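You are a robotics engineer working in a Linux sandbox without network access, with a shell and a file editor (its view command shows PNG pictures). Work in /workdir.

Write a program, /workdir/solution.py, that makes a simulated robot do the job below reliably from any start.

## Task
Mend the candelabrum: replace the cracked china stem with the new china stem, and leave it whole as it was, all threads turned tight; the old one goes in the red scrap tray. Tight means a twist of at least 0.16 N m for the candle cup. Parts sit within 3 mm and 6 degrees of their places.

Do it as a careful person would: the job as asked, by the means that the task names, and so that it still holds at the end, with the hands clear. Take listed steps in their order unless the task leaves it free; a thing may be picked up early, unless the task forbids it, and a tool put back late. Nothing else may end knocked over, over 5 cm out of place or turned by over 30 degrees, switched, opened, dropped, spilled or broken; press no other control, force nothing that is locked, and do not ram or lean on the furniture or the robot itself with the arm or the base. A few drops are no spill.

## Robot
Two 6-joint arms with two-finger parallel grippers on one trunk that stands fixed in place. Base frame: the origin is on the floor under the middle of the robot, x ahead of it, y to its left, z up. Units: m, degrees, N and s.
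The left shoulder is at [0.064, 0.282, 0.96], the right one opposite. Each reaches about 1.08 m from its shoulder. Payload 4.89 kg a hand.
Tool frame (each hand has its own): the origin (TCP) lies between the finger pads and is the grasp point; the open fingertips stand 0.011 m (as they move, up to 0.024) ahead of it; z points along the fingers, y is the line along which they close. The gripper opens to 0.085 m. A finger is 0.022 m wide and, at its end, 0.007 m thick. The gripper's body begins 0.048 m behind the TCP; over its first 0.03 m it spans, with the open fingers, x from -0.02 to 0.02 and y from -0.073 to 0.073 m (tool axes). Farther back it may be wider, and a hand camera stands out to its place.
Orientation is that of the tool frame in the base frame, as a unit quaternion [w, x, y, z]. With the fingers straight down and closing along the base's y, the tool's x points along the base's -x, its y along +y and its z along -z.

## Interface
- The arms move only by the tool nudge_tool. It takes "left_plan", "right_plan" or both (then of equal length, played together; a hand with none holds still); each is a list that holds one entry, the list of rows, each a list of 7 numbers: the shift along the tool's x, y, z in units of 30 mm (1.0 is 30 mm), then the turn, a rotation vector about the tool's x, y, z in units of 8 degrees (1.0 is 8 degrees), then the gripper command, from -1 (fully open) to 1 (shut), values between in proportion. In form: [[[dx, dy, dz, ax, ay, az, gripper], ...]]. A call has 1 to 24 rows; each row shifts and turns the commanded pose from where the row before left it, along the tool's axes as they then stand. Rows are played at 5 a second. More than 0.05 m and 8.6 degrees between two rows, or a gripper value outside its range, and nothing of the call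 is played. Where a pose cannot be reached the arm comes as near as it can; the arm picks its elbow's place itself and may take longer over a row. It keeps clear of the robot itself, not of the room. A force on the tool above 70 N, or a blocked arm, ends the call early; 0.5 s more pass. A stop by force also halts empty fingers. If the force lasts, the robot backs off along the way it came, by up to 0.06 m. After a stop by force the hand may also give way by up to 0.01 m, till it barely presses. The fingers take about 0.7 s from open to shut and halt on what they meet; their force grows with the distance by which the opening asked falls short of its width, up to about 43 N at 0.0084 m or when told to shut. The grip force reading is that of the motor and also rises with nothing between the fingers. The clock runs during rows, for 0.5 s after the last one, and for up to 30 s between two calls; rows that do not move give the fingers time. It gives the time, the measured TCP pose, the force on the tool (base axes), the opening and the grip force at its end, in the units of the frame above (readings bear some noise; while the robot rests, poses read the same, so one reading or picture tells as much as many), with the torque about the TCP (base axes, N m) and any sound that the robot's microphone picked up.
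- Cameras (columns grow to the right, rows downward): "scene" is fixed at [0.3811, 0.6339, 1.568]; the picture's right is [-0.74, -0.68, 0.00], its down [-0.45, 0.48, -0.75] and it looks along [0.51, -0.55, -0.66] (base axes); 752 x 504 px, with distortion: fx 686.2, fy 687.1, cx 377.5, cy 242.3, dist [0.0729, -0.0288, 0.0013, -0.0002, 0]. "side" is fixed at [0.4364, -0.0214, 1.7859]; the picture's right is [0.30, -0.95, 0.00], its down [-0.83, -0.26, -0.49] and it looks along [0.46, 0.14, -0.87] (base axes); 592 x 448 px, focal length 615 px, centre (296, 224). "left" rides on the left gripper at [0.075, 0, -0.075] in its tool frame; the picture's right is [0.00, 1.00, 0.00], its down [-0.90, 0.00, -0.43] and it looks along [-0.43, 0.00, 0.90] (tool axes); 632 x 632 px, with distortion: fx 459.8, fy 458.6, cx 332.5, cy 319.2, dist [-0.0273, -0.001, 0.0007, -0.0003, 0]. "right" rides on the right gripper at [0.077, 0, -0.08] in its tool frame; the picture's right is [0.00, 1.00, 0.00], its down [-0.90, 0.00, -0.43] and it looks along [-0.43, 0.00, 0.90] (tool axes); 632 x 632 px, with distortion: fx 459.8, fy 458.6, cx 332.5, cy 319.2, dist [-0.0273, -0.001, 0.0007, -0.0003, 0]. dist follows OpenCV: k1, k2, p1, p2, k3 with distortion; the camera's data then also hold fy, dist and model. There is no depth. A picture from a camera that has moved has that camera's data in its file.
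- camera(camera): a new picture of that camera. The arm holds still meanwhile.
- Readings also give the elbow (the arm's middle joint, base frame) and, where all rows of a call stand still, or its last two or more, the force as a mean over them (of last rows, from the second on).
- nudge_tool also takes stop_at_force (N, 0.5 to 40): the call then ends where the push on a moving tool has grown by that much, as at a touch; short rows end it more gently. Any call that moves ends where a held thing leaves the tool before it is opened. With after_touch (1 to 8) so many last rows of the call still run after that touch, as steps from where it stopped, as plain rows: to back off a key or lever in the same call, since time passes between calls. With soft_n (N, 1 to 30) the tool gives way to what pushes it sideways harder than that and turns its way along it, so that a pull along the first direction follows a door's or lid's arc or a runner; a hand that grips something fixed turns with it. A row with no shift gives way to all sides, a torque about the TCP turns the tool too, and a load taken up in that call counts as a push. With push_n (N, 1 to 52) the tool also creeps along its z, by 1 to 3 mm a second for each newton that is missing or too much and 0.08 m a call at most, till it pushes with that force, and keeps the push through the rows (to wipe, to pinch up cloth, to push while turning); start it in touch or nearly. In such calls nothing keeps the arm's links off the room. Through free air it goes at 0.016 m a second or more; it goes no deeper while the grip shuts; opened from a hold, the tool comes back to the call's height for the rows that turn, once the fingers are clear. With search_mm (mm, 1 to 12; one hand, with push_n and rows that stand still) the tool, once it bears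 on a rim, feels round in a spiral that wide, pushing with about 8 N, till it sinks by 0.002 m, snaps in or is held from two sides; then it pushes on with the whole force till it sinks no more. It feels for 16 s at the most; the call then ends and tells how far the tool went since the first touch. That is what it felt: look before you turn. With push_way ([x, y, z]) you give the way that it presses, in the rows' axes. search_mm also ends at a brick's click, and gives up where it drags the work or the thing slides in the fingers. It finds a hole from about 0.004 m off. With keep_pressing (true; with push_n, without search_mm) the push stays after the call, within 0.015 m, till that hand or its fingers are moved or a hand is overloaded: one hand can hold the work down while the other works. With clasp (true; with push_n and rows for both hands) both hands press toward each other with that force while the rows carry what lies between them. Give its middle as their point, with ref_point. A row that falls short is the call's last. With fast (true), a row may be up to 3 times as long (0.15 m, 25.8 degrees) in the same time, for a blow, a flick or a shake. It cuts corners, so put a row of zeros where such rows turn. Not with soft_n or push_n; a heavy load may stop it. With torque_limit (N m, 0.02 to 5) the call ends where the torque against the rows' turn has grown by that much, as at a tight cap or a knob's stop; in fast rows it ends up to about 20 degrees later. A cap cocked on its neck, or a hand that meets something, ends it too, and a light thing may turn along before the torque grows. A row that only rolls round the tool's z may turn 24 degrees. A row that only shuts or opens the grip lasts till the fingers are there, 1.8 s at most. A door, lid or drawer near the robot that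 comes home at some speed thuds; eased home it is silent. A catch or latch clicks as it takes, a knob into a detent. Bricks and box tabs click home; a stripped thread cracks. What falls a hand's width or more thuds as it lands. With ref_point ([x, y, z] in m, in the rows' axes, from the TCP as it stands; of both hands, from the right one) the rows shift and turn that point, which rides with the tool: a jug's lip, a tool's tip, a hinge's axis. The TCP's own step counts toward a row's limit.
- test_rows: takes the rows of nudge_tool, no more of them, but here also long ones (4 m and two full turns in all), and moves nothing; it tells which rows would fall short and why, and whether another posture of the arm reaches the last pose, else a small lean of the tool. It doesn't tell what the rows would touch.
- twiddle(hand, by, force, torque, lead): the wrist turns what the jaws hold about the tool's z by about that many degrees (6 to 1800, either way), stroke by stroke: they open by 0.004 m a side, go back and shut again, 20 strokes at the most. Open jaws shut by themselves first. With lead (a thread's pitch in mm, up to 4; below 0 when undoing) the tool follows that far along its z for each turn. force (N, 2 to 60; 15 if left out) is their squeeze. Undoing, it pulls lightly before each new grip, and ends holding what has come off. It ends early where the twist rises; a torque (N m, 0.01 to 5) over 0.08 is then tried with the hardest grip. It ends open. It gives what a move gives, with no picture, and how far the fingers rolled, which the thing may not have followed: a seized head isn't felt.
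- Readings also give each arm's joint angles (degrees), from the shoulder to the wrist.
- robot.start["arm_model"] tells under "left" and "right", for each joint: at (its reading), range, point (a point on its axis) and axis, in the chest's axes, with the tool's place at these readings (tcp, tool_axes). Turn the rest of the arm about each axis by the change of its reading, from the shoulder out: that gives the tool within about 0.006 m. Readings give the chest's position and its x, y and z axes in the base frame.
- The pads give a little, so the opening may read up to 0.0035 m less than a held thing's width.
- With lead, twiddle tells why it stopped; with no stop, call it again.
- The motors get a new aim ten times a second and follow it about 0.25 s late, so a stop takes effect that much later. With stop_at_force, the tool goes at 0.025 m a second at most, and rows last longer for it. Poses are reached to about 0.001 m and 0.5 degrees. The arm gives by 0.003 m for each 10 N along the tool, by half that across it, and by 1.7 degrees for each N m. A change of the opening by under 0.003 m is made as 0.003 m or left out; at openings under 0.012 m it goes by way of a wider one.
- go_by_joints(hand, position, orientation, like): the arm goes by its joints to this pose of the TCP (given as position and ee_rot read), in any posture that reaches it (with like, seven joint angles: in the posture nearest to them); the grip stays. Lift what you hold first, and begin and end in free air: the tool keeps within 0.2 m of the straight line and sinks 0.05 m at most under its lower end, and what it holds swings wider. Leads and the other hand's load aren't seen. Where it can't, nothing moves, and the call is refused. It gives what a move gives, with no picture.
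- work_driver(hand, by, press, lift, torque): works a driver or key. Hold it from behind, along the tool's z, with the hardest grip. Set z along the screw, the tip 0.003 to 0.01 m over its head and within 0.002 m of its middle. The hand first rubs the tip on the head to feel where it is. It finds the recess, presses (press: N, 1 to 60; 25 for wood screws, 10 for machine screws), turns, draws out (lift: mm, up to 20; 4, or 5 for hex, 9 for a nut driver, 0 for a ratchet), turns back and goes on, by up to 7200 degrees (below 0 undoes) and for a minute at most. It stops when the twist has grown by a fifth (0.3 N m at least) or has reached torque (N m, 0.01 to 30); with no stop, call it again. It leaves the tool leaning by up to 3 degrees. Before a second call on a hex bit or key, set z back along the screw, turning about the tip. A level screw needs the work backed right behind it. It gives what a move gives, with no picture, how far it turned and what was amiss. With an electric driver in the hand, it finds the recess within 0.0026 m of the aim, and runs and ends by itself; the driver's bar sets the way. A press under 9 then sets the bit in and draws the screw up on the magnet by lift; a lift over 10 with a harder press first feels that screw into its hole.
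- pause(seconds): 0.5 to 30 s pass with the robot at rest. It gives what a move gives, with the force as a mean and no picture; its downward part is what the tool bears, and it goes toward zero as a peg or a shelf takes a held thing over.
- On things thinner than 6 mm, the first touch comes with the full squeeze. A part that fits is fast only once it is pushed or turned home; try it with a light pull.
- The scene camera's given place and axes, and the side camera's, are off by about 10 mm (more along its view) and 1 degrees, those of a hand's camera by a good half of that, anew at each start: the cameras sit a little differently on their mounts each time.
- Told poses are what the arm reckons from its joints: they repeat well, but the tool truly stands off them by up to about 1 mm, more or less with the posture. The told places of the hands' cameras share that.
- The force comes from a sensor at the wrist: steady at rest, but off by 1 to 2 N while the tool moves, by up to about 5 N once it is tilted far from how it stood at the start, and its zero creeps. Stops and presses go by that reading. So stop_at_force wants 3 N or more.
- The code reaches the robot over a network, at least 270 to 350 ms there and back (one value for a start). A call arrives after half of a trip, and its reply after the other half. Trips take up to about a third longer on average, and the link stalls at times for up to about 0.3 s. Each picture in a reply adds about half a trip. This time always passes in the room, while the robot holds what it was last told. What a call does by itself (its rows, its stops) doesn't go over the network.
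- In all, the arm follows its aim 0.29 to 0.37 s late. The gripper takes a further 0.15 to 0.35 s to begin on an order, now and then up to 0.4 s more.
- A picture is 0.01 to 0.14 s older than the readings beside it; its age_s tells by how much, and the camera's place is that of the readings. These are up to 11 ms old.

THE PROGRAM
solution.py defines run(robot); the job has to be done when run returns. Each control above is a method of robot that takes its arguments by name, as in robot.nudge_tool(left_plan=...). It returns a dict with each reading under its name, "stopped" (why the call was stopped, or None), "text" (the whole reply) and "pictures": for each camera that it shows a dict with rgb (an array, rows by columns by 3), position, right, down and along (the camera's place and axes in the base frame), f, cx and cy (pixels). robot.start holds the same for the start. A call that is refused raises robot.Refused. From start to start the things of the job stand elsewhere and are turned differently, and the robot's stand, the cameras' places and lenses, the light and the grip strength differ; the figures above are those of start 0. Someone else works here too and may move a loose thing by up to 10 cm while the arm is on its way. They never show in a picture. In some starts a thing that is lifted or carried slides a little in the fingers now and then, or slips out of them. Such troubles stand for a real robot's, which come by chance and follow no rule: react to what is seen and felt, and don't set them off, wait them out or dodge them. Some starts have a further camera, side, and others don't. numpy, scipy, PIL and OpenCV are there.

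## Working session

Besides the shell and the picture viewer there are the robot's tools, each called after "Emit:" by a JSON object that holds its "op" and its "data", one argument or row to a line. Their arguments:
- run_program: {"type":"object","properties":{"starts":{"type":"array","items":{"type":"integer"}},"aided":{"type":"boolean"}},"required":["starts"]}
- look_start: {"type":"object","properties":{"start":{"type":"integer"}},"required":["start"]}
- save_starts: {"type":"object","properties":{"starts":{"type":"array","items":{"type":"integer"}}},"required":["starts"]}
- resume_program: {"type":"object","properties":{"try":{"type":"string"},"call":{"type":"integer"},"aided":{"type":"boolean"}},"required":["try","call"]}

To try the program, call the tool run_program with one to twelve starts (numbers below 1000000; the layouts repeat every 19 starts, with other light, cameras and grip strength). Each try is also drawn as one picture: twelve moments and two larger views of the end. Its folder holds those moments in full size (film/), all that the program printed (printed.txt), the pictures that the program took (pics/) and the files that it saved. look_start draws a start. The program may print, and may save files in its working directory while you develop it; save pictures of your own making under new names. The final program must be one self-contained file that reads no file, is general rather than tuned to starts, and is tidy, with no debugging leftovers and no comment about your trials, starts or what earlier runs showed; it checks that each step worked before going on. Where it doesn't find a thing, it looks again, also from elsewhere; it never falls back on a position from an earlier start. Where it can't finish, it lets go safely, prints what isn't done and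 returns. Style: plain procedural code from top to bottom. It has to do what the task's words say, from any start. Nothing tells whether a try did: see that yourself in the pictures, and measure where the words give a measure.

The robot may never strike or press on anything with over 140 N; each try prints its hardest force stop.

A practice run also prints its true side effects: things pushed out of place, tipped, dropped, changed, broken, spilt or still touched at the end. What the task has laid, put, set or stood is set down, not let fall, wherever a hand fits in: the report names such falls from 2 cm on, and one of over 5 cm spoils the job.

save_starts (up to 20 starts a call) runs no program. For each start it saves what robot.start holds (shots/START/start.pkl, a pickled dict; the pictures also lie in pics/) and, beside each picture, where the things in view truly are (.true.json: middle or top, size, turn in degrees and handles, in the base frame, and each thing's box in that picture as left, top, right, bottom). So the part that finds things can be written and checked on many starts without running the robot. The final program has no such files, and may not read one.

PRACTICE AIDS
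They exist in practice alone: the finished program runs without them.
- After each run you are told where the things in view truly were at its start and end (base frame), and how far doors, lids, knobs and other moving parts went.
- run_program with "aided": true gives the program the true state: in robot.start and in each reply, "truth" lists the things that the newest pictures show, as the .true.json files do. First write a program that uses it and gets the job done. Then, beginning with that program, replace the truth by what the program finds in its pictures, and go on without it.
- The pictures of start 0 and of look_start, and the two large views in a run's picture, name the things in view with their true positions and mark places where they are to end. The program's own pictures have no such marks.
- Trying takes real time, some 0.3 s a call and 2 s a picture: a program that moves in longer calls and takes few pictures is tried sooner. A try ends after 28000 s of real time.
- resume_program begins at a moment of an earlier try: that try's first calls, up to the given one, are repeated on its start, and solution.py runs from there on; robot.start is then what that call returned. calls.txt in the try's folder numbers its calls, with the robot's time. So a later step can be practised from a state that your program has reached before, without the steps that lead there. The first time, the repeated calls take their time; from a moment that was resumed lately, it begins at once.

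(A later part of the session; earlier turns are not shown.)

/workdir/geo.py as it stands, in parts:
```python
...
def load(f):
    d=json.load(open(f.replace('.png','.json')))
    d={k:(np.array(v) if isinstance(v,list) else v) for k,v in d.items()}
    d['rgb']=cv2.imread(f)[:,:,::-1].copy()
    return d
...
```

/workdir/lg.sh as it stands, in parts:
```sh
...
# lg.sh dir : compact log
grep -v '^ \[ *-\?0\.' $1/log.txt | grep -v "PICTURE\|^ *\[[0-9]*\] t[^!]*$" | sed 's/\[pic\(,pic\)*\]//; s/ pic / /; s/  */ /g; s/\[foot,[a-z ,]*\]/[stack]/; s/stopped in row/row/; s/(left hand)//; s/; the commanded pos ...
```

```bash
cd /workdir && cat src/e_job.py
```

```text
# ---------------------------------------------------------------- handling parts

def obstacles_for(*own):
    return cKDTree(np.r_[skin_of(apart_from(*own)), tray_rim()])


def grips(name):
    """Poses of the hand for gripping a part where it rests, the better ones first."""
    width, height, ahead, pitch = GRIP[name]
    position, rotation = state['things'][name]
    axis = rotation[:, 2]
    tilt, spots = angle(axis, UP), [position + height * axis]
    if tilt < 25:
        if name == 'arm piece' or name in state['stack'] and 'arm piece' in state['stack']:
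            yaw = (heading(state['things']['arm piece'][1]) + 90) % 180 - 90
            choices = [(yaw, 0), (yaw + 180, 0)]
        elif pitch:
            choices = [(yaw, p) for p in (pitch, pitch - 8) for yaw in yaws_toward(position)]
        else:
            choices = [(yaw, 0) for yaw in sorted(range(-90, 91, 15), key=abs)]
        attitudes = [Rotation.from_rotvec(np.cross(UP, axis)).as_matrix() @ attitude(*c) for c in choices]
    else:
        # A fallen part is gripped from as near its top end as may be, so that it can be stood up.
        yaws = yaws_toward(position) if tilt > 165 else [np.degrees(np.arctan2(axis[1], axis[0]))]
        attitudes = [a for lean in np.arange(min(tilt - 40, 65), -21, -8) for yaw in yaws
                     for a in (attitude(yaw, -lean), attitude(yaw + 180, lean))]
        if name == 'arm piece':
            spots = [position + rotation @ (x, 0, 0.044) for x in (-SPAN, SPAN)]
    poses = [(spot - ahead * a[:, 2], a) for a in attitudes for spot in spots]
    return [shifted(p, max(FELT + 0.0015 - finger_corners(p, width)[:, 2].min(), 0) * UP) for p in poses]


def approach_to(name):
    return 0.13 if name in state['stack'] and GRIP[name][3] else 0.065


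def choose_grip(name):
    """A grip for which there is room; those like one that has failed come last."""
    def failures(pose):
        return sum(np.less(difference(pose, failed), (0.01, 20)).all() for failed in state['failed grips'])

    obstacles = obstacles_for(*state['stack']) if name in state['stack'] else obstacles_for(name)
    pose = roomiest(sorted(grips(name), key=failures), lambda p: room_to_leave(p, name, obstacles, approach_to(name)))
    if pose is None:
        raise Stuck(f'there is no room to grip the {name}')
    return pose


def hold(name):
    """Note that the shut fingers hold this part, and how; tells whether they do."""
    if abs(state['reply']['left_width'] - GRIP[name][0]) > 0.008:
        return False
    picture = look()
    guess = sweep([picture], {name: state['things'].pop(name)}, {}, square(0.002, 0.0005))[1]
    found = refine([picture], guess, {}, (2, 2, 0.5, 1, 1, 1))[1]
    state['held'], state['in hand'] = name, compose(invert(picture['tool']), found[name])
    if name in state['stack']:
        state['stack'].remove(name)
    return True


def let_go(back):
    """Open the fingers on a part that rests, and draw them off it."""
    name = state['held']
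    state['things'].update(held_at(hand()))
    state['held'] = None
    set_fingers(GRIP[name][0] + 0.02)
    move(backed(hand(), back), step=0.02)


def take(name):
    """Grip a part and lift it clear; tells whether that worked."""
    back, threaded = approach_to(name), name in state['stack']
    pose = choose_grip(name)
    state['opening'] = GRIP[name][0] + 0.02
    for _ in range(4):
        if not travel(backed(pose, back)) or not is_there(name, [look()]):
            return False
        planned, pose = pose, choose_grip(name)
        if np.less(difference(planned, pose), (0.004, 5)).all():
            break
    else:
        travel(backed(pose, back))
    if name == 'arm piece' and threaded and 'old stem' in state['stack']:
        state['arms yaw'] = heading(state['things'][name][1])
    move(backed(pose, back - 0.02), step=0.02)
    if not move(pose, step=0.005, stop_at_force=8):
        settle(pose)
        set_fingers(0)
        if hold(name):
            if not threaded:
                move(shifted(hand(), 0.03 * UP), step=0.01)
            elif not slide_off():
                return False
            see_held(look())
            return True
    state['failed grips'].append(pose)
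    set_fingers(GRIP[name][0] + 0.02)
    move(backed(hand(), back), step=0.02)
    return False


def slide_off():
    """Draw the held part up off the rod; where it will not come, put it back and tell so."""
    for aside in ASIDE:
        move(shifted(hand(), aside), step=0.003)
        if not move(aloft(hand()), step=0.004, stop_at_force=10, soft_n=2):
            return True
        move(shifted(hand(), -0.003 * UP), step=0.003)
    slide_home()
    return False


def slide_home():
    """Lower the held part along the rod, easing it where it catches, and let go; tells whether it reached its seat."""
    name, yaw = state['held'], heading(hand()[1])
    for aside in ASIDE * 2:
        base = held_at(hand())[name][0] + aside
        if aside.any():
            move(hand_for(base + 0.003 * UP, yaw), step=0.003)
        if lower(hand_for(np.r_[base[:2], on_rod(name)[2]], yaw), soft_n=2) < 0.003:
            state['stack'].append(name)
            let_go(approach_to(name))
            state['things'][name] = on_rod(name), turn('z', heading(state['things'][name][1]))
            return True
        see_held(look())
    return False


def hand_for(base, yaw, tilt=0):
    """The hand's pose, with this heading, at which the held part rests on base, upright or so far tilted."""
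    level = turn('z', yaw - heading(state['in hand'][1].T)) @ state['in hand'][1].T
    pose = np.zeros(3), min((level @ turn('y', t) for t in (tilt, -tilt)), key=lambda r: r[2, 2])
    skin = skin_of(held_at(pose))
    lowest = np.r_[skin, finger_corners(pose, GRIP[state['held']][0])][:, 2].min()
    return shifted(pose, base - np.r_[(skin.min(0) + skin.max(0))[:2] / 2, lowest])


def choose_place(bases, yaws, tilt, obstacles):
    """The first of these places and headings that leaves room for the held part and the opening hand."""
    def gap(place):
        pose = hand_for(*place)
        for_hand = room_to_leave(pose, state['held'], obstacles, 0.065)
        return min(for_hand, obstacles.query(skin_of(held_at(pose)))[0].min()) if for_hand > 0 else for_hand

    return roomiest(((base, yaw, tilt) for base in bases for yaw in yaws), gap)


def hover(place):
    """Bring the held part just over a place and see how it lies in the fingers; gives the picture."""
    travel(shifted(hand_for(*place), 0.035 * UP))
    picture = look()
    see_held(picture)
    return picture


def set_down(place):
    """Lower the hovering part onto its place and let go; tells whether it came down there."""
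    name, (base, _, tilt) = state['held'], place
    for _ in range(3):
        move(shifted(hand_for(*place), 0.02 * UP), step=0.01)
        lower(hand_for(*place))
        see_held(look())
        goal = hand_for(*place)
        if hand()[0][2] < goal[0][2] + 0.004 and difference(hand(), goal)[1] < 5:
            let_go(0.065)
            position, rotation = state['things'].pop(name)
            if not tilt:
                state['things'][name] = np.r_[position[:2], base[2]], turn('z', heading(rotation))
            return True
        move(shifted(hand(), 0.02 * UP), step=0.01)
    return False


def put_aside():
    """Set the held part on a free spot of the felt: upright if the grip allows, else as near to it as will settle well."""
    name = state['held']
    bases = np.r_[state['board'].mean(0) + WAITING[name], FELT] + square(0.4, 0.02)
    bases = bases[on_board(bases, 0.045) & [depth_in_tray(base) < 0 for base in bases]]
    obstacles = cKDTree(np.r_[obstacles_for().data, map_points(state['covered'] > 0.8, FELT + 0.012)])
    bases = bases[obstacles.query(bases + 0.012 * UP)[0] > 0.035]
    aslant = angle(state['in hand'][1][:, 2], -UP) > 20
    for tilt in (0, 30, 50, 70, 90) if name in ('collar', 'drip pan') else (0, 90):
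        yaws = sorted(range(-150, 151, 30) if aslant else range(-90, 91, 45), key=abs)
        if tilt:
            yaws.sort(key=lambda yaw: held_at(hand_for(bases[0], yaw, tilt))[name][1][0, 2])
        for _ in range(3):
            place = choose_place(bases, yaws, tilt, obstacles)
            if place is None:
                break
            hover(place)
            if set_down(place):
                if not is_there(name, [look()]):
                    take_stock(name)
                return
            bases = bases[np.linalg.norm(bases - place[0], axis=1) > 0.05]
    raise Stuck(f'the {name} could not be set down')


def put_in_tray():
    """Set the held part in the tray; if that has been moved, set the part aside and find the tray anew."""
    name, bases = state['held'], tray_middle() + square(0.015, 0.015)
    place = (choose_place(bases, yaws_toward(bases[0]), 0, obstacles_for())
             or choose_place(bases, yaws_toward(bases[0]), 90, obstacles_for()))
    if place is None or not tray_below(hover(place)) or not set_down(place):
        put_aside()
        take_stock(name)
    elif name not in state['things']:
        take_stock(name)


def in_tray(name):
    """Look whether a part is in the tray."""
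    if name not in state['things'] or name in state['stack'] or depth_in_tray(state['things'][name][0]) < 0:
        return False
    set_fingers(0.085)
    pictures = look_from(tray_middle(), 0.42, yaws_toward(tray_middle())[0], 20)
    if not (pictures and find_tray(pictures) and is_there(name, pictures)):
        take_stock(name)
    return min(map(depth_in_tray, skin_of({name: state['things'][name]})[::5])) > 0


def well_held():
    """Whether the part lies in the fingers so that it can go on the rod."""
    name, (position, rotation) = state['held'], state['in hand']
    _, height, ahead, pitch = GRIP[name]
    off = position + height * rotation[:, 2] - ahead * UP
    askew = angle(rotation[:, 2], turn('y', pitch) @ -UP)
    if name == 'candle cup':
        return askew < 2.5 and np.hypot(off[0], off[1]) < 0.002 and abs(off[2]) < 0.005
    return askew < 13 and np.linalg.norm(off) < 0.008


def rod_heading(name):
    """The hand's heading for putting the held part on the rod; None if there is no room."""
    if name == 'arm piece':
        yaw = (state['arms yaw'] + heading(state['in hand'][1].T) + 90) % 180 - 90
        yaws = yaw, yaw + 180
    elif name == 'drip pan':
        yaws = [(state['arms yaw'] + 90) % 180 - 90]
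    else:
        yaws = yaws_toward(on_rod(name))[:15] if GRIP[name][3] else [135 if name == 'candle cup' else 0]
    place = choose_place([on_rod(name)], yaws, 0, obstacles_for(*state['stack']))
    return place and place[1]


def put_on_rod():
    """Thread the held part on the rod and lower it to its seat; the cup stays held on the rod's tip."""
    name = state['held']
    for aside in ASIDE[:1] + ASIDE:
        yaw = rod_heading(name) if well_held() else None
        if yaw is None:
            return False
        travel(aloft(hand_for(on_rod(name, ROD_TIP + 0.015), yaw)))
        picture, before = look(), on_rod(name)
        if not see_held(picture) or not (refit(state['stack'], [picture], 0.006) or refit(state['stack'], [picture], 0.1)):
            return False
        if np.linalg.norm(on_rod(name) - before) > 0.005 or not well_held():
            continue
        settle(hand_for(on_rod(name, ROD_TIP + 0.004) + 2 * aside, yaw))
        move(shifted(hand(), -0.014 * UP), step=0.001, stop_at_force=10, soft_n=2)
        sunk = on_rod(name, ROD_TIP)[2] - held_at(hand())[name][0][2]
        if name == 'candle cup' and 0.003 < sunk < 0.0085:
            return True
        if name != 'candle cup' and sunk > 0.007 and slide_home():
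            return True
        move(aloft(hand()), step=0.004, soft_n=2)
    return False


# ---------------------------------------------------------------- the cup's thread

def over_cup(height, yaw):
    return on_rod('candle cup', height + CUP_HOLD), attitude(yaw)


def unscrew_cup():
    """Turn the cup off the rod stroke by stroke; ends with it lifted clear, or tells that it is not."""
    name = 'candle cup'
    height = state['things'][name][0][2] - FELT
    state['opening'] = 0.05
    travel(aloft(over_cup(height, 0)))
    if not is_there(name, [look()]):
        return False
    move(aloft(over_cup(height, 0)))
    if move(over_cup(height, 0), step=0.005, stop_at_force=8):
        move(aloft(hand()))
        return False
    roll(135)
    for stroke in range(16):
        settle(over_cup(height, -135))
        set_fingers(0)
        if abs(state['reply']['left_width'] - GRIP[name][0]) > 0.005:
            break
        play([row((0, 0, -0.001))] + [row(degrees=(0, 0, -22.5))] * 12)
        height = min(height + 0.75 * THREAD_PITCH, ROD_TIP - 0.004)
        if height > ROD_TIP - 0.0045:
            play([row()] * 3)
            weight = state['reply']['left_mean force'][2]
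            play([row((0, 0, -0.001))] * 2 + [row()] * 3)
            if weight - state['reply']['left_mean force'][2] < 2.5:
                state['things'][name] = hand()[0] - CUP_HOLD * UP, np.eye(3)
                hold(name)
                move(aloft(hand()), step=0.004, stop_at_force=6)
                see_held(look())
                return True
            play([row((0, 0, 0.001))] * 2)
        set_fingers(0.045)
        roll(270)
    set_fingers(0.05)
    move(aloft(hand()))
    return False


def screw_cup():
    """Turn the cup, held on the rod's tip, down its thread and tight; tells whether it is."""
    name = 'candle cup'
    height = held_at(hand())[name][0][2] - FELT
    play([row((0, 0, 0.001))])
    stopped = roll(270, torque_limit=0.12)
    state['stack'].append(name)
    state['things'][name], state['held'] = (on_rod(name, height), np.eye(3)), None
    for stroke in range(14):
        if stopped:
            break
        set_fingers(0.045)
        roll(-270)
        height = max(height - 0.75 * THREAD_PITCH, SEAT[name])
        settle(over_cup(height, 135))
        set_fingers(0)
        play([row((0, 0, 0.001))])
        stopped = roll(270, 22.5 if height > SEAT[name] + 0.0015 else 11.25, torque_limit=0.12)
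    set_fingers(0.045)
    roll(heading(hand()[1]) - 60)
    picture = look()
    guess = sweep([picture], {name: (on_rod(name), np.eye(3))}, {}, np.arange(0, 0.01, 0.0003)[:, None] * UP)[1]
    state['things'].update(refine([picture], guess, {}, (0.3, 0.3, 2, 0, 0, 0))[1])
    twists = [0] * 12
    if state['things'][name][0][2] < on_rod(name)[2] + 0.002:
        settle(over_cup(SEAT[name], 60))
        rest = state['reply']['left_torque'][2]
        set_fingers(0)
        while len(twists) < 70 and twists[-2] < FIRM and twists[-12] < TIGHT:
            play([row(degrees=(0, 0, 3))])
            twists = sorted(twists + [state['reply']['left_torque'][2] - rest])
    set_fingers(0.06)
    move(aloft(hand()), step=0.01)
    return twists[-2] >= TIGHT


# ---------------------------------------------------------------- the job

def try_to(step, name):
    """Repeat a step with a part till it has worked, finding the part anew after each failure."""
    for _ in range(10):
        try:
            if name not in state['things']:
                take_stock(name)
            if step(name):
                return
        except Slipped:
            print(f'The {name} slipped out of the fingers.')
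            state['held'] = None
            set_fingers(0.085)
            move(backed(hand(), 0.05 if hand()[0][2] < FELT + ROD_TIP else 0), step=0.02)
    raise Stuck(f'the {name} could not be handled')


def fetch(name):
    """Get a part into the hand, or else find it anew."""
    screwed = name == 'candle cup' and name in state['stack']
    if unscrew_cup() if screwed else take(name):
        return True
    take_stock(name)
    return False


def set_aside(name):
    if name in state['stack']:
        if not fetch(name):
            return False
        put_aside()
    return name not in state['stack']


def scrap(name):
    if fetch(name):
        put_in_tray()
    return in_tray(name)


def is_seated(name):
    position, rotation = state['things'][name]
    turned = abs((heading(rotation) - state['arms yaw'] + 90) % 180 - 90) if name == 'arm piece' else 0
    return name in state['stack'] and abs(position[2] - on_rod(name)[2]) < 0.002 and turned < 3


def fit_on(name):
    if name != 'candle cup' and is_seated(name):
        return True
    if not fetch(name):
        return False
    if not put_on_rod():
        put_aside()
        return False
    if name == 'candle cup':
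        return screw_cup()
    if not is_there(name, [look()]):
        take_stock(name)
    return is_seated(name)


def hands_clear():
    """Set down whatever is held, open the fingers and leave the board."""
    try:
        if state['held']:
            put_aside()
    except (Stuck, Slipped):
        state['held'] = None
        lower(shifted(hand(), (FELT - hand()[0][2]) * UP))
    state['held'] = None
    set_fingers(0.085)
    travel((np.array([0.5, 0.35, 1.12]), attitude(0)))


def run(robot):
    state.clear()
    state.update(robot=robot, reply=robot.start, opening=0.085, held=None, things={}, stack=['foot', 'old stem', *UPPER_PARTS])
    state['failed grips'] = []
    state['told mount'] = state['mount'] = compose(invert(hand()), told_camera(robot.start['pictures']['left']))
    steps = [(set_aside, name, f'the {name} is not taken off') for name in reversed(UPPER_PARTS)]
    steps.append((scrap, 'old stem', 'the cracked stem is not in the tray'))
    steps += [(fit_on, name, f'the {name} is not fitted') for name in ('new stem', *UPPER_PARTS)]
    try:
        play(rows_between(hand('right'), (np.array([0.35, -0.45, 1.05]), attitude(0)), 0.04), side='right')
        take_stock('new stem', first_survey())
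        state['arms yaw'] = heading(state['things']['arm piece'][1])
        while steps:
            try_to(*steps[0][:2])
            steps.pop(0)
        print('The candelabrum is mended and the cracked stem is in the tray.')
    except (Stuck, robot.Refused) as reason:
        print(f'Stopped: {reason}. Not done: ' + '; '.join(step[2] for step in steps) + '.')
    hands_clear()
```

```bash
cd /workdir && cat src/z_dev.py build.sh off.py an.py sh.sh ed.py; ls runs/019_start38
```

```text
# ================================================================ development logging
import time as _time, pickle as _pickle, traceback as _tb, functools as _ft
_LOG = open('log.txt', 'w'); _depth = [0]; _REC = []; _T = {}
_NM = {'marble foot':'foot','cracked china stem':'old stem','new china stem':'new stem','brass collar':'collar','brass arm piece':'arm piece','drip pan':'drip pan','candle cup':'candle cup'}
_HH = {'foot':0.09,'old stem':0.04,'new stem':0.04,'collar':0.008,'arm piece':0.028,'drip pan':0.007,'candle cup':0.0215}
np.set_printoptions(suppress=True, linewidth=250)
def _log(*a): print(' ' * _depth[0] + ' '.join(str(x) for x in a), file=_LOG, flush=True)
def _p(pose): return f"{(pose[0]*1e3).round(1)} yaw {heading(pose[1]):.1f} tilt {min(angle(pose[1][:,2],UP),999):.1f}"
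def _f(x):
    if isinstance(x, tuple) and len(x) == 2 and getattr(x[1], 'shape', 0) == (3, 3): return _p(x)
    if isinstance(x, dict) and 'rgb' in x: return 'pic'
    if isinstance(x, (list, tuple)): return '[' + ','.join(_f(y) for y in x[:8]) + ']'
    if isinstance(x, np.ndarray) and x.size > 4: return 'arr'
    if isinstance(x, (float, np.ndarray)): return str(np.round(x, 4))
    return getattr(x, '__name__', str(x)[:40])
def _wrap(name, after=None, before=True):
    fn = globals()[name]
    @_ft.wraps(fn)
    def w(*a, **k):
        if before: _log('>', name, *map(_f, a))
        _depth[0] += 1; t = _time.process_time()
        try: r = fn(*a, **k)
        finally: _depth[0] -= 1
        t = _time.process_time() - t
        _log('<', name, *([] if before else map(_f, a)), '=', _f(r), after(a, r) if after else '', f'cpu {t:.0f}' if t > 3 and not before else '')
        return r
    globals()[name] = w
def _err(n, pose):
    if n not in _T: return ''
    t = _T[n]; return f" true err {((pose[0]+pose[1][:,2]*_HH[n]-t['centre'])*1e3).round(1)} yaw {t['yaw']} tilt {t['tilt']}"
def _truth(r):
    t = r.get('truth'); t = t.get('things', t) if isinstance(t, dict) else t
    for x in t or []:
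        if x['name'] in _NM: _T[_NM[x['name']]] = x
_last = {}
_refine = refine
def refine(*a, **k):
    r = _refine(*a, **k); _last['s'] = r[0]; return r
class _Robot:
    def __init__(s, r): s.r = r; s.start = r.start; s.Refused = r.Refused; s.n = 0
    def camera(s, **k):
        s.n += 1; r = s.r.camera(**k); _truth(r)
        _REC.append(dict(call=s.n, truth=dict(_T), state=_pickle.loads(_pickle.dumps({k: v for k, v in state.items() if k not in ('robot', 'covered', 'reply')})), width=state['reply']['left_width']))
        _pickle.dump(_REC, open('rec.pkl', 'wb')); _log(f'[{s.n}] PICTURE'); return r
    def nudge_tool(s, **k):
        s.n += 1; r = s.r.nudge_tool(**k); _truth(r)
        x = ' | '.join(l for l in r['text'].split('\n') if not l.startswith(('left_', 'right_', 'chest', 'time', 'left joints', 'right joints')))
        n = len(k.get('left_plan', k.get('right_plan'))[0]); w, a, b, c = r['left_ee_rot']; R = Rotation.from_quat([a, b, c, w]).as_matrix()
        _log(f"[{s.n}] t{r['time']} {n}r {(np.array(r['left_position'])*1e3).round(1)} y{heading(R):.1f} p{angle(R[:,2],-UP):.1f} F{r.get('left_mean force', r['left_force'])} Mz{r['left_torque'][2]} w{r['left_width']} {'!! ' + x[:150] if x.strip() else ''}")
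        return r
for _n in ('try_to', 'take', 'put_aside', 'put_in_tray', 'put_on_rod', 'unscrew_cup', 'screw_cup', 'take_stock', 'set_down', 'slide_home', 'slide_off', 'hands_clear', 'first_survey'): _wrap(_n)
_wrap('refit', lambda a, r: f"{_last['s']:.2f} " + _p(state['things'][a[0][0]]) + _err(a[0][0], state['things'][a[0][0]]), False)
_wrap('find_loose', lambda a, r: _p(state['things'][a[0]]) + _err(a[0], state['things'][a[0]]) + f" {match(a[1], {a[0]: state['things'][a[0]]}, apart_from(a[0])):.2f}" if r else '', False)
_wrap('see_held', lambda a, r: f"{match([a[0]], held_at(a[0]['tool']), {}):.2f} " + _p(state['in hand']) + _err(state['held'], held_at(a[0]['tool'])[state['held']]), False)
_wrap('hold', lambda a, r: f"{_last['s']:.2f} " + _p(state['in hand']) if r else '', False)
for _n in ('choose_grip', 'choose_place', 'lower', 'well_held', 'find_tray', 'tray_below', 'in_tray', 'map_board', 'calibrate', 'is_seated'): _wrap(_n, None, False)
_HAZARD = 0.0
_rng = [None]; _play = play
def play(rows, side='left', **options):
    if _rng[0] is None: _rng[0] = np.random.default_rng(int(state['robot'].start['pictures']['left']['rgb'].sum()))
    free = state['held'] and ('stop_at_force' not in options or options['stop_at_force'] == 10 and rows[0][2] < 0) and len(rows) > 5 and 'torque_limit' not in options
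    if free and _rng[0].random() < _HAZARD * min(len(rows), 25):
        k = int(_rng[0].integers(2, len(rows) - 1)); name = state['held']
        if _play(rows[:k], side, **options): return True
        _log(f'DROP {name} from', _p(held_at(hand())[name]))
        state['held'] = None; state['opening'] = GRIP[name][0] + 0.008
        _play([r[:6] + row()[6:] for r in rows[k:k + 2]] + [row()] * 2, side)
        raise Slipped
    return _play(rows, side, **options)
_run = run
def run(robot):
    try: _run(_Robot(robot))
    except Exception:
        _log(_tb.format_exc()); print(_tb.format_exc()[-700:])
    import resource, os; print('sim', state['reply']['time'], 'cpu', round(_time.process_time()), 'MB', resource.getrusage(resource.RUSAGE_SELF).ru_maxrss // 1000, os.cpu_count())
#!/bin/bash
cd /workdir; cat src/[a-e]_*.py > solution.py; [ "$1" = dev ] && cat src/z_dev.py >> solution.py; python3 -m py_compile solution.py && wc -l solution.py
"""offline harness"""
import glob,json,pickle,os,sys,time
import numpy as np,cv2
from mont import mont
np.set_printoptions(suppress=True,linewidth=200,precision=4)
exec(''.join(open(f).read() for f in sorted(glob.glob('src/[a-e]_*.py'))),globals())
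def raw(f):
    d=json.load(open(f.replace('.png','.json'))); d['rgb']=cv2.imread(f)[:,:,::-1].copy(); return d
def qR(q): return Rotation.from_quat(list(q[1:])+[q[0]]).as_matrix()
NM={'marble foot':'foot','cracked china stem':'old stem','new china stem':'new stem','brass collar':'collar','brass arm piece':'arm piece','drip pan':'drip pan','candle cup':'candle cup'}
HH={'foot':0.09,'old stem':0.04,'new stem':0.04,'collar':0.008,'arm piece':0.028,'drip pan':0.007,'candle cup':0.0215}
def tposes(T):
    return {NM[n]:(np.array(t['centre'])-HH[NM[n]]*UP,turn('z',t['yaw'])) for n,t in T.items() if n in NM}
RUNS=sorted(glob.glob('runs/011_*'))
CACHE={}
class Lazy(dict):
    def __missing__(s,k):
        if k not in ('fine','coarse'): raise KeyError(k)
        key=(s['file'],k)
        if key not in CACHE:
            if len(CACHE)>120: CACHE.pop(next(iter(CACHE)))
            CACHE[key]=edge_field(s['rgb'],1.0 if k=='fine' else 2.0)
        return CACHE[key]
def load_run(d,idx=None):
    fs=sorted(glob.glob(d+'/pics/*_left.png'))[1:]; R=json.load(open(d+'/rec.json'))
    r=R[6]['read']; tm=compose(invert((np.array(r['left_position']),qR(r['left_ee_rot']))),told_camera(raw(fs[6])))
    if not os.path.exists(d+'/mount.pkl'):
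        pics=[develop(raw(f),tm,0.085) for f in fs[:6]]; t=time.time(); m,n=calibrate(pics); print(d,n,time.time()-t); pickle.dump(m,open(d+'/mount.pkl','wb'))
    m=pickle.load(open(d+'/mount.pkl','rb')); out=[]; K={}
    for i,(f,r) in enumerate(zip(fs,R)):
        K.update(tposes(r['truth']))
        if idx is not None and i not in idx: out.append(None); continue
        p=develop(raw(f),tm,r['read']['left_width']); p['eye'],p['axes']=compose(p['tool'],m); p['truth']=dict(K); p['tag']=r['tag']; p['held']=NM.get(r['held']); p['T']=r['truth']; p['file']=f; del p['fine'],p['coarse']; out.append(Lazy(p))
    return out
def draw(p,things,others={},S=3,pad=15,gain=1.3,size=None,box=None):
    pts,ac=outline(p,things,others); px=project(p,pts)
    if len(px)==0: px=np.array([[300,300.]])
    lo=np.maximum(px.min(0)-pad,0).astype(int); hi=np.minimum(px.max(0)+pad,631).astype(int)
    if box is not None: lo,hi=np.array(box[:2]),np.array(box[2:])
    if size: S=size/max(hi-lo)
    im=cv2.resize(np.clip(255*(p['rgb'][lo[1]:hi[1],lo[0]:hi[0],::-1]/255.*gain)**0.8,0,255).astype(np.uint8),None,fx=S,fy=S,interpolation=cv2.INTER_CUBIC)
    for q in (px-lo+0.5)*S-0.5: cv2.circle(im,tuple(np.round(q*16).astype(int)),int(16*(1 if S>2 else 0.6)),(0,255,0),-1,cv2.LINE_AA,4)
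    return im
def grid(r,s,axes=np.eye(3)[:2]):
    a=np.arange(-r,r+1e-9,s); return np.stack(np.meshgrid(a,a),-1).reshape(-1,2)@axes
def rest(K,*n): return {k:v for k,v in K.items() if k not in n}
"""an.py dirs: anomalies in logs"""
import sys,re
for d in sys.argv[1:]:
    L=open(d+'/log.txt').read().split('\n'); print('==',d); step=''; last=None; call=''; out=[]
    lo=[]; tw=[]
    for l in L:
        s=l.strip()
        m=re.match(r'\[(\d+)\]',s)
        if m: call=m.group(1)
        if s.startswith('> try_to'): step=s[9:]; last=None
        m=re.match(r'< (see_held pic|hold [a-z ]*) = True ([-\d.]+) \[([^\]]*)\] yaw (\S+) tilt (\S+)',s)
        note=None
        if m:
            v=[float(x) for x in m.group(3).split()]+[float(m.group(5))]
            if last and m.group(1).startswith('see') and (max(abs(a-b) for a,b in zip(v[:3],last))>1.5 or abs(v[3]-last[3])>2): note=f'slide {last} -> {v} sc {m.group(2)}'
            elif float(m.group(2))<0.55: note='low '+s[:90]
            last=v
        elif re.search(r'= False',s) and not s.startswith(('< is_seated','< has_slid')) or s.startswith(('DROP','Stopped')) or s.startswith(('> take_stock','< find_loose')) and step: note=s[:150]
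        elif 'left the tool' in s or 'Traceback' in s or '!!' in s and 'as much as was asked' not in s and 'torque grew' not in s: note=s[:190]
        elif s.startswith('< lower') and abs(float(s.split('=')[-1]))>0.002: note=s[:90]
        elif s.startswith('< refit') and float(re.search(r'= \w+ ([-\d.]+)',s).group(1))<0.56: note='low '+s[:130]
        if s.startswith('> put_on_rod'): n=0
        if s.startswith('< refit') and ' 0.006 ' in s: n+=1
        if s.startswith('< put_on_rod') and n>1: note=f'{n} entries '+s
        if note: print(' ',call,step+':',re.sub(r'\[pic(,pic)*\]|true err| +(?= )','',note).replace('foot,old stem,','F,').replace('foot,new stem,','F,'))
    tw=[float(re.search(r'Mz(\S+)',l).group(1)) for l in L[-90:] if ' 1r ' in l and 'w0.03' in l]
    print('  twist',sorted(tw)[-3:])
#!/bin/bash
awk -v a=$2 -v b=$3 '{ if (match($0,/^ *\[[0-9]+\]/)) {s=substr($0,RSTART,RLENGTH); gsub(/[^0-9]/,"",s); c=s+0}; if (c>=a && c<=b) print }' runs/$1/log.txt | grep -v "PICTURE\|choose_place\|has_slid.*False" | sed 's/!! stopped in row/STOP/; s/(left hand).*//; s/^ *//; s/  */ /g; s/true err/e/; s/< see_held pic = True/seen/; s/\[pic\(,pic\)*\]//; s/\[foot,[a-z ,]*\]/[stack]/; s/ t[0-9.]* / /' | cut -c1-${4:-140}
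def sub(f,*pairs):
    s=open('/workdir/src/'+f).read()
    for a,b in zip(pairs[::2],pairs[1::2]):
        assert s.count(a)==1,(s.count(a),a)
        s=s.replace(a,b)
    open('/workdir/src/'+f,'w').write(s)
def between(f,a,b,new):
    s=open('/workdir/src/'+f).read(); i=s.index(a); j=s.index(b,i) if b else len(s)
    open('/workdir/src/'+f,'w').write(s[:i]+new+s[j:])
calls.txt
film
film.png
log.txt
pics
printed.txt
rec.pkl
solution.py
```

```bash
cd /workdir && ./sh.sh 019_start38 150 175 200; echo; ./sh.sh 019_start42 285 300 200; echo; ./sh.sh 019_start41 220 240 200; echo; ./sh.sh 019_start45 158 170 200; tail -5 runs/019_start4[157]/printed.txt
```

```text
[151] 13r [ 810.2 58.9 1061.7] y-44.9 p8.3 F[-0.42, 0.43, 0.01] Mz-0.02 w0.0846 
< map_board  = True 
< find_tray  = True 
< refit [stack]  0.03 = True 0.80 [856.9 265.7 769.2] yaw 0.1 tilt 0.0 e [-0.1 -0.3 0.2] yaw -121.0 tilt 0 
< refit [new stem]  0.012 = True 0.87 [843.2 108.6 768.9] yaw -0.0 tilt 0.0 e [-0.8 -0.4 -0.1] yaw -76.0 tilt 0 
< refit [candle cup]  0.012 = True 0.77 [838.6 393.5 768.8] yaw -134.9 tilt 0.0 e [-0.4 -0.5 0.3] yaw 13.0 tilt 0 
< refit [drip pan]  0.012 = True 0.89 [794.9 434.4 769.1] yaw -102.9 tilt 0.0 e [-0.1 -0.6 0.1] yaw 135.0 tilt 0 
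< refit [arm piece]  0.012 = True 0.79 [869.9 494.1 769.8] yaw 0.1 tilt 1.8 e [-0.1 -0.8 -0.2] yaw -180.0 tilt 2 
< find_loose collar  = True [785.8 507.5 769.4] yaw -0.0 tilt 0.0 e [-133.2 132.5 0.4] yaw -113.0 tilt 0 0.91 
< take_stock = None 
< try_to = None 
> try_to scrap old stem
> take old stem
< choose_grip old stem = [856.9 265.7 877.2] yaw -11.0 tilt 140.0 
[153] 13r [775.4 281.7 977.6] y-11.0 p39.9 F[-0.22, 0.23, 0.05] Mz0.05 w0.0488 
< refit [stack]  0.012 = True 0.79 [857.3 266.1 769.1] yaw 0.1 tilt 0.0 e [0.3 0.1 0.1] yaw -121.0 tilt 0 
< refit [old stem]  0.001 = True 0.67 [856.1 266.4 803.1] yaw 0.1 tilt 0.0 e [-0.9 0.4 0.1] yaw -121.0 tilt 0 
< choose_grip old stem = [856.1 266.4 877.1] yaw -10.9 tilt 140.0 
[155] 3r [786.3 279.8 961.3] y-11.0 p40.0 F[0.28, 0.31, -0.12] Mz0.01 w0.0488 
[156] 24r [856.5 266.1 877.1] y-11.0 p39.8 F[-0.5, 0.0, 0.0] Mz0.04 w0.0488 
[157] 1r [856.4 266.2 877. ] y-11.0 p39.8 F[-0.43, 0.02, 0.1] Mz0.07 w0.0488 
[158] 3r [856.2 266.1 877. ] y-10.6 p40.3 F[-0.58, 0.06, 0.26] Mz0.07 w0.0488 
[159] 3r [856.2 266.2 877.1] y-11.1 p40.2 F[-0.38, -0.1, 0.15] Mz0.06 w0.0488 
[160] 1r [856.2 266.3 877.3] y-11.2 p40.2 F[-0.05, 0.19, 0.45] Mz0.03 w0.0273 
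< hold old stem = True 0.72 [47.4 0.3 57.3] yaw -8.6 tilt 138.5 
> slide_off
[162] 3r [856.2 266.3 877.3] y-11.2 p40.2 F[0.37, 0.39, 0.91] Mz0.02 w0.0273 
[163] 24r [857. 266.5 971.6] y-11.1 p40.2 F[0.0, 0.3, -2.2] Mz-0.03 w0.0273 
[164] 20r [ 858. 266.9 1043.6] y-11.1 p40.2 F[-0.22, 0.1, -1.07] Mz-0.01 w0.0273 
< slide_off = True 
seen 0.80 [48. 0.4 56.9] yaw -8.6 tilt 137.9 e [0.3 0. 0.1] yaw -122.0 tilt 0 
< take = True 
> put_in_tray
[166] 24r [882.1 -74.6 883.9] y-31.0 p42.3 F[-0.27, -0.07, -1.31] Mz0.0 w0.0273 
seen 0.80 [48.2 0.2 56.9] yaw -8.5 tilt 137.8 e [-0.4 -0.5 -0. ] yaw -142.0 tilt 2 
< tray_below pic = True 
> set_down [[ 0.8851 -0.0749 0.773 ],-30.9545,0]
[168] 4r [883. -74.8 866.6] y-31.1 p41.9 F[0.27, -0.32, -1.86] Mz0.05 w0.0273 
[169] 6r [882.5 -73.2 854.4] y-31.1 p42.3 F[-0.32, 0.06, -1.39] Mz0.04 w0.0273 
[170] 14r [882.6 -74.2 847.7] y-30.7 p42.4 F[-0.4, -0.4, -0.1] Mz0.07 w0.0273 STOP 12 
< lower [882.7 -74.1 847.5] yaw -31.0 tilt 137.8 = 0.0002 
seen 0.79 [47.5 0.2 57.5] yaw -8.5 tilt 137.8 e [ 0.4 -0.8 -0.7] yaw -141.0 tilt 2 
[172] 1r [882.6 -74.2 847.7] y-30.7 p42.4 F[-0.56, -0.12, -0.86] Mz0.06 w0.0495 
[173] 6r [845. -52.1 895.5] y-30.7 p42.4 F[-0.29, 0.02, -1.15] Mz0.03 w0.0495 
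< set_down = True 
< put_in_tray = None 
[174] 1r [845.1 -52.2 895.5] y-30.7 p42.4 F[0.07, -0.28, -1.36] Mz0.03 w0.085 
[175] 10r [ 749.2 14.6 1056.7] y-30.8 p19.8 F[-0.47, 0.48, -0.24] Mz-0.05 w0.085 

[285] 11r [ 718.6 -130.2 1067.2] y5.0 p7.8 F[-0.71, 0.5, 0.61] Mz-0.01 w0.0853 
< map_board  = True 
< find_tray  = True 
< refit [stack]  0.03 = True 0.78 [789.1 237.6 769.1] yaw 0.3 tilt 0.0 e [ 0.1 -1.4 0.1] yaw -46.0 tilt 0 
< refit [arm piece]  0.002 = True 0.77 [789.6 237.9 899.4] yaw -45.4 tilt 0.0 e [-0.4 -1.1 0.4] yaw -45.0 tilt 0 
< refit [candle cup]  0.012 = True 0.77 [808.9 424. 769. ] yaw -134.5 tilt 0.0 e [-0.1 -1. 0.5] yaw 89.0 tilt 0 
< refit [old stem]  0.012 = True 0.84 [ 851.7 -137.2 773.1] yaw -21.3 tilt 0.0 e [-0.3 -1.2 0.1] yaw -66.0 tilt 0 
< find_loose drip pan  = True [738. 306.3 769.5] yaw -0.8 tilt 13.1 e [ 1. -1.4 0.3] yaw -120.0 tilt 180 0.74 
< take_stock = None 
< is_seated drip pan = False 
> take drip pan
> hands_clear
[287] 1r [ 718.7 -130.2 1067.3] y5.0 p7.8 F[-0.45, 0.98, 0.15] Mz0.0 w0.0853 
[288] 18r [ 499.9 349.7 1119.5] y-0.0 p0.0 F[-0.67, 0.76, 0.19] Mz0.02 w0.0853 
< hands_clear = None 

[221] 11r [ 629.9 -129.9 1064.3] y4.6 p8.2 F[-0.72, -0.14, -0.35] Mz0.0 w0.0851 
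< map_board  = True 
< find_tray  = True 
< refit [stack]  0.03 = True 0.81 [711.6 175.5 769. ] yaw 0.9 tilt 0.0 e [1.6 0.5 0. ] yaw -64.0 tilt 0 
< refit [candle cup]  0.012 = True 0.78 [711.8 425. 768.8] yaw -135.0 tilt 0.0 e [ 0.8 -0. 0.3] yaw 72.0 tilt 0 
< refit [drip pan]  0.012 = True 0.89 [649.7 424.6 768.8] yaw 64.7 tilt 0.0 e [ 0.7 0.6 -0.2] yaw 0.0 tilt 0 
< refit [arm piece]  0.012 = True 0.80 [725.1 544.8 769.7] yaw -0.1 tilt 1.8 e [ 1.1 0.8 -0.3] yaw 0.0 tilt 2 
< refit [old stem]  0.012 = True 0.82 [ 754. -136.8 773. ] yaw -7.2 tilt 0.0 e [1. 0.2 0. ] yaw -72.0 tilt 0 
< find_loose collar  = True [641.4 563.3 768.6] yaw -0.0 tilt 0.0 e [-110.6 223.3 -0.4] yaw -63.0 tilt 0 0.93 
< take_stock = None 
< is_seated collar = False 
> take collar
> hands_clear
[223] 1r [ 629.9 -129.8 1064.3] y4.5 p8.2 F[-0.92, 0.2, -0.51] Mz0.0 w0.0851 
[224] 17r [ 496.5 349.5 1119.4] y0.5 p0.3 F[-0.46, 0.52, -0.55] Mz0.0 w0.0851 
< hands_clear = None 

[158] 11r [ 725.9 -100.7 1056.5] y4.8 p8.4 F[-0.18, -0.73, -0.49] Mz0.02 w0.0848 
< map_board  = True 
< find_tray  = True 
< refit [stack]  0.03 = True 0.82 [798. 255.7 769.3] yaw 0.2 tilt 0.0 e [0. 0.7 0.3] yaw -130.0 tilt 0 
< refit [new stem]  0.012 = True 0.90 [754.6 -1.2 768.7] yaw -0.0 tilt 0.0 e [ 0.6 0.8 -0.3] yaw -96.0 tilt 0 
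< refit [candle cup]  0.012 = True 0.77 [801. 450.8 769.2] yaw -135.2 tilt 0.0 e [0. 0.8 0.7] yaw 7.0 tilt 0 
< refit [drip pan]  0.012 = True 0.77 [767.8 366.2 770. ] yaw -0.8 tilt 12.6 e [0.5 0. 0.8] yaw 175.0 tilt 180 
< refit [arm piece]  0.012 = True 0.79 [814.1 570.9 770.2] yaw 0.1 tilt 1.9 e [0.1 1. 0.1] yaw -180.0 tilt 2 
< find_loose collar  = True [731. 585.1 769. ] yaw -0.0 tilt 0.0 e [-128. 144.1 -0. ] yaw -118.0 tilt 0 0.94 
< take_stock = None 
< try_to = None 
> try_to scrap old stem
> take old stem
< choose_grip old stem = [798. 255.7 877.3] yaw -12.6 tilt 140.0 
[160] 14r [716.9 273.5 977. ] y-12.6 p39.7 F[-0.61, -1.57, -0.93] Mz0.24 w0.0487 
< refit [stack]  0.012 = True 0.76 [798.4 255.4 769.2] yaw 0.2 tilt 0.0 e [0.4 0.4 0.2] yaw -130.0 tilt 0 
< refit [old stem]  0.001 = True 0.62 [797.2 255.7 803.2] yaw 0.2 tilt 0.0 e [-0.8 0.7 0.2] yaw -130.0 tilt 0 
< choose_grip old stem = [797.2 255.7 877.2] yaw -12.6 tilt 140.0 
[162] 3r [728.1 271.2 961.6] y-12.6 p40.3 F[-0.47, -1.98, -0.81] Mz0.3 w0.0487 
[163] 24r [797.7 255.5 877.2] y-12.6 p39.8 F[-1.3, -1.6, -0.9] Mz0.26 w0.0487 
[164] 1r [797.6 255.6 877.1] y-12.6 p39.8 F[-1.35, -1.38, -0.94] Mz0.25 w0.0487 
[165] 3r [796.8 256. 877. ] y-12.6 p40.1 F[-0.82, -1.7, -0.74] Mz0.26 w0.0487 
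[166] 1r [796.8 255.8 877.2] y-12.6 p40.1 F[-0.75, -2.72, -0.5] Mz0.28 w0.0275 
< hold old stem = True 0.72 [47.2 1.3 57.1] yaw -9.5 tilt 139.1 
> slide_off
[168] 3r [796.8 255.8 877.2] y-12.6 p40.1 F[-0.8, -3.05, -0.33] Mz0.29 w0.0275 
[169] 24r [797.5 254.9 972.1] y-12.5 p40.1 F[-1.0, -1.5, -2.8] Mz0.21 w0.0275 
[170] 20r [ 798.8 254.9 1043.7] y-12.6 p39.9 F[-0.26, -1.84, -2.32] Mz0.26 w0.0275 
< slide_off = True tail: option used in invalid context -- 5
```

View /workdir/runs/019_start38/film.png

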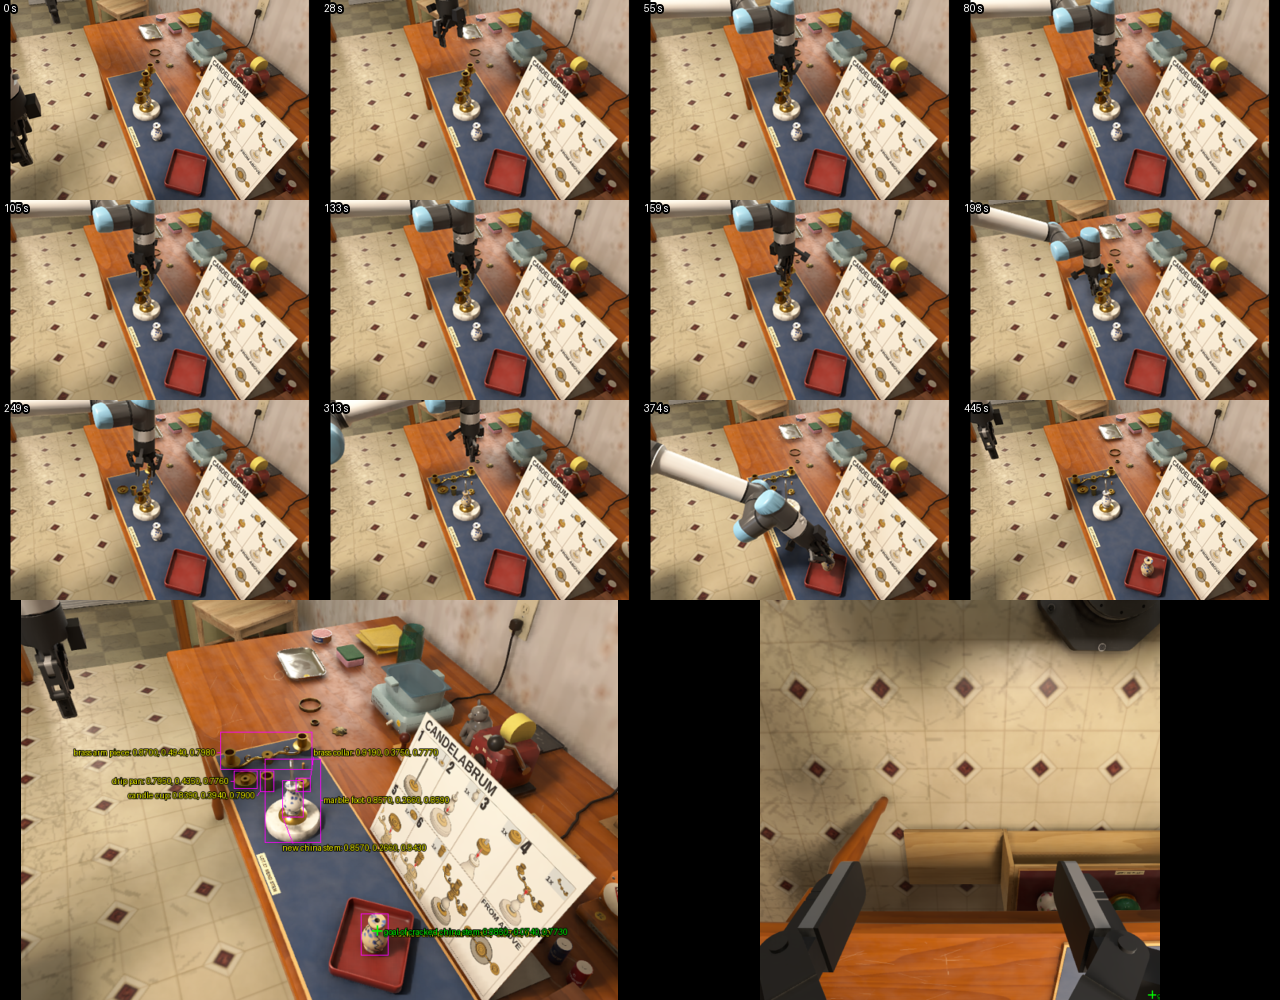

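```bash
cd /workdir && grep -B3 "left the tool" runs/01[2-9]_*/log.txt | sed 's/  */ /g; s/the commanded pose.*//' | cut -c1-190; ls runs/019_start42/pics | head -5; grep -n "PICTURE" runs/019_start42/log.txt | head -3; cat mont.py
```

```text
runs/012_start6/log.txt- [ 0.1 -0.7 -34.8] 0 -47.0
runs/012_start6/log.txt-move [0.8024 0.0687 1.0072] err [-0.4 -0.1 -0.8] 0.13 F[0.1, 0.3, -1.7] M[-0.07, -0.13, 0.01] w 0.0263 1.4 t217.6 
runs/012_start6/log.txt- [ 1. 0.4 -117.4] 0 -45.0
runs/012_start6/log.txt:move [0.8024 0.0687 1.0172] err [-0.6 -0.2 -7.6] 0.13 F[0.2, 0.9, -1.5] M[-0.13, -0.11, -0.04] w 0.0 23.9 t218.4 stopped in row 1 (left hand): the held thing left the
--
runs/015_start19/log.txt- > put_on_rod
runs/015_start19/log.txt- < choose_place [[0.8585 0.2657 0.923 ]] [59.066] <scipy.spatial._ckdtree.cKDTree object a 0.06 = [[0.8585 0.2657 0.923 ],59.066] 
runs/015_start19/log.txt- < has_slid drip pan = False 
runs/015_start19/log.txt: [264] t545.8 20r [797.6 419.8 920.4] y-14.9 p0.3 F[-0.1, -0.3, -0.3] Mz-0.02 w0.0 !! stopped in row 5 (left hand): the held thing left the tool; 
--
runs/015_start26/log.txt- [91] t214.7 1r [797.8 255.6 946.2] y49.4 p0.3 F[0.79, 0.51, 0.25] Mz-0.01 w0.0524 
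runs/015_start26/log.txt- [92] PICTURE
runs/015_start26/log.txt- < hold drip pan = True 0.80 [ 0.5 0.5 22.6] yaw 49.2 tilt 179.4 
runs/015_start26/log.txt: [93] t217.2 12r [797.5 255.5 969.9] y49.4 p0.3 F[0.9, 0.6, -0.6] Mz-0.01 w0.0416 !! stopped in row 6 (left hand): the held thing left the tool; 
--
runs/019_start42/log.txt- < hold collar = True 0.63 [ 0.1 -0.5 24.6] yaw 0.1 tilt 179.5 
runs/019_start42/log.txt- > slide_off
runs/019_start42/log.txt- [135] t295.8 3r [788.1 237.9 908.4] y0.2 p0.4 F[-0.29, -0.04, 0.39] Mz-0.01 w0.036 
runs/019_start42/log.txt: [136] t297.7 24r [788.2 238.8 926.1] y0.3 p0.5 F[-1.9, 1.7, 5.7] Mz0.05 w0.0075 !! stopped in row 6 (left hand): the held thing left the tool; 
--
runs/019_start49/log.txt- < hold drip pan = True 0.74 [-0.1 0.8 21.7] yaw 41.8 tilt 179.6 
runs/019_start49/log.txt- > slide_off
runs/019_start49/log.txt- [92] t220.6 3r [710.9 263. 945.6] y41.9 p0.1 F[0.41, -0.08, 0.15] Mz0.0 w0.0519 
runs/019_start49/log.txt: [93] t222.6 16r [710.8 263. 961.4] y41.9 p0.1 F[-0.8, -0.2, 0.4] Mz0.02 w0.0137 !! stopped in row 6 (left hand): the held thing left the tool; 
000_left.json
000_left.png
000_right.json
000_right.png
000_scene.json
4: [3] PICTURE
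6: [5] PICTURE
8: [7] PICTURE
import sys,cv2,numpy as np
def mont(files,out,cols,scale=1.0,labels=None):
    ims=[cv2.imread(f) if isinstance(f,str) else f for f in files]
    ims=[cv2.resize(i,None,fx=scale,fy=scale,interpolation=cv2.INTER_AREA if scale<1 else cv2.INTER_CUBIC) for i in ims]
    h=max(i.shape[0] for i in ims);w=max(i.shape[1] for i in ims)
    rows=(len(ims)+cols-1)//cols
    M=np.zeros((rows*h,cols*w,3),np.uint8)
    for k,i in enumerate(ims):
        r,c=divmod(k,cols);M[r*h:r*h+i.shape[0],c*w:c*w+i.shape[1]]=i
        if labels: cv2.putText(M,str(labels[k]),(c*w+4,r*h+16),0,0.5,(0,255,0),1)
    cv2.imwrite(out,M)
if __name__=='__main__':
    mont(sys.argv[4:],sys.argv[1],int(sys.argv[2]),float(sys.argv[3]),[f[-22:] for f in sys.argv[4:]])
```

```bash
cd /workdir && ls runs/019_start42/pics | grep left.png | head -12 | tr '\n' ' '; python3 - <<'E'
import pickle
R=pickle.load(open('runs/019_start42/rec.pkl','rb'))
print(len(R),[r['call'] for r in R][:12]); print(R[20]['state'].keys()); print(R[20]['truth']['drip pan'])
E
grep -c find_loose runs/01[5-9]_*/log.txt | tr '\n' ' '; nproc
```

```text
000_left.png 004_left.png 006_left.png 009_left.png 011_left.png 014_left.png 016_left.png 019_left.png 022_left.png 099_left.png 101_left.png 105_left.png 67 [3, 5, 7, 9, 11, 13, 15, 17, 75, 77, 80, 84]
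dict_keys(['opening', 'held', 'things', 'stack', 'failed grips', 'told mount', 'mount', 'board', 'tray', 'arms yaw', 'in hand'])
{'name': 'drip pan', 'centre': [0.746, 0.425, 0.776], 'size': [0.055, 0.052, 0.014], 'yaw': 0.0, 'tilt': 0, 'foot_top_z': [0.769, 0.783]}
runs/015_start19/log.txt:2 runs/015_start21/log.txt:1 runs/015_start26/log.txt:3 runs/015_start27/log.txt:1 runs/015_start28/log.txt:1 runs/015_start29/log.txt:1 runs/015_start31/log.txt:1 runs/015_start33/log.txt:1 runs/015_start35/log.txt:1 runs/015_start37/log.txt:1 runs/019_start38/log.txt:2 runs/019_start39/log.txt:2 runs/019_start40/log.txt:5 runs/019_start41/log.txt:2 runs/019_start42/log.txt:3 runs/019_start43/log.txt:3 runs/019_start45/log.txt:3 runs/019_start47/log.txt:2 runs/019_start49/log.txt:8 runs/019_start50/log.txt:1 2
```

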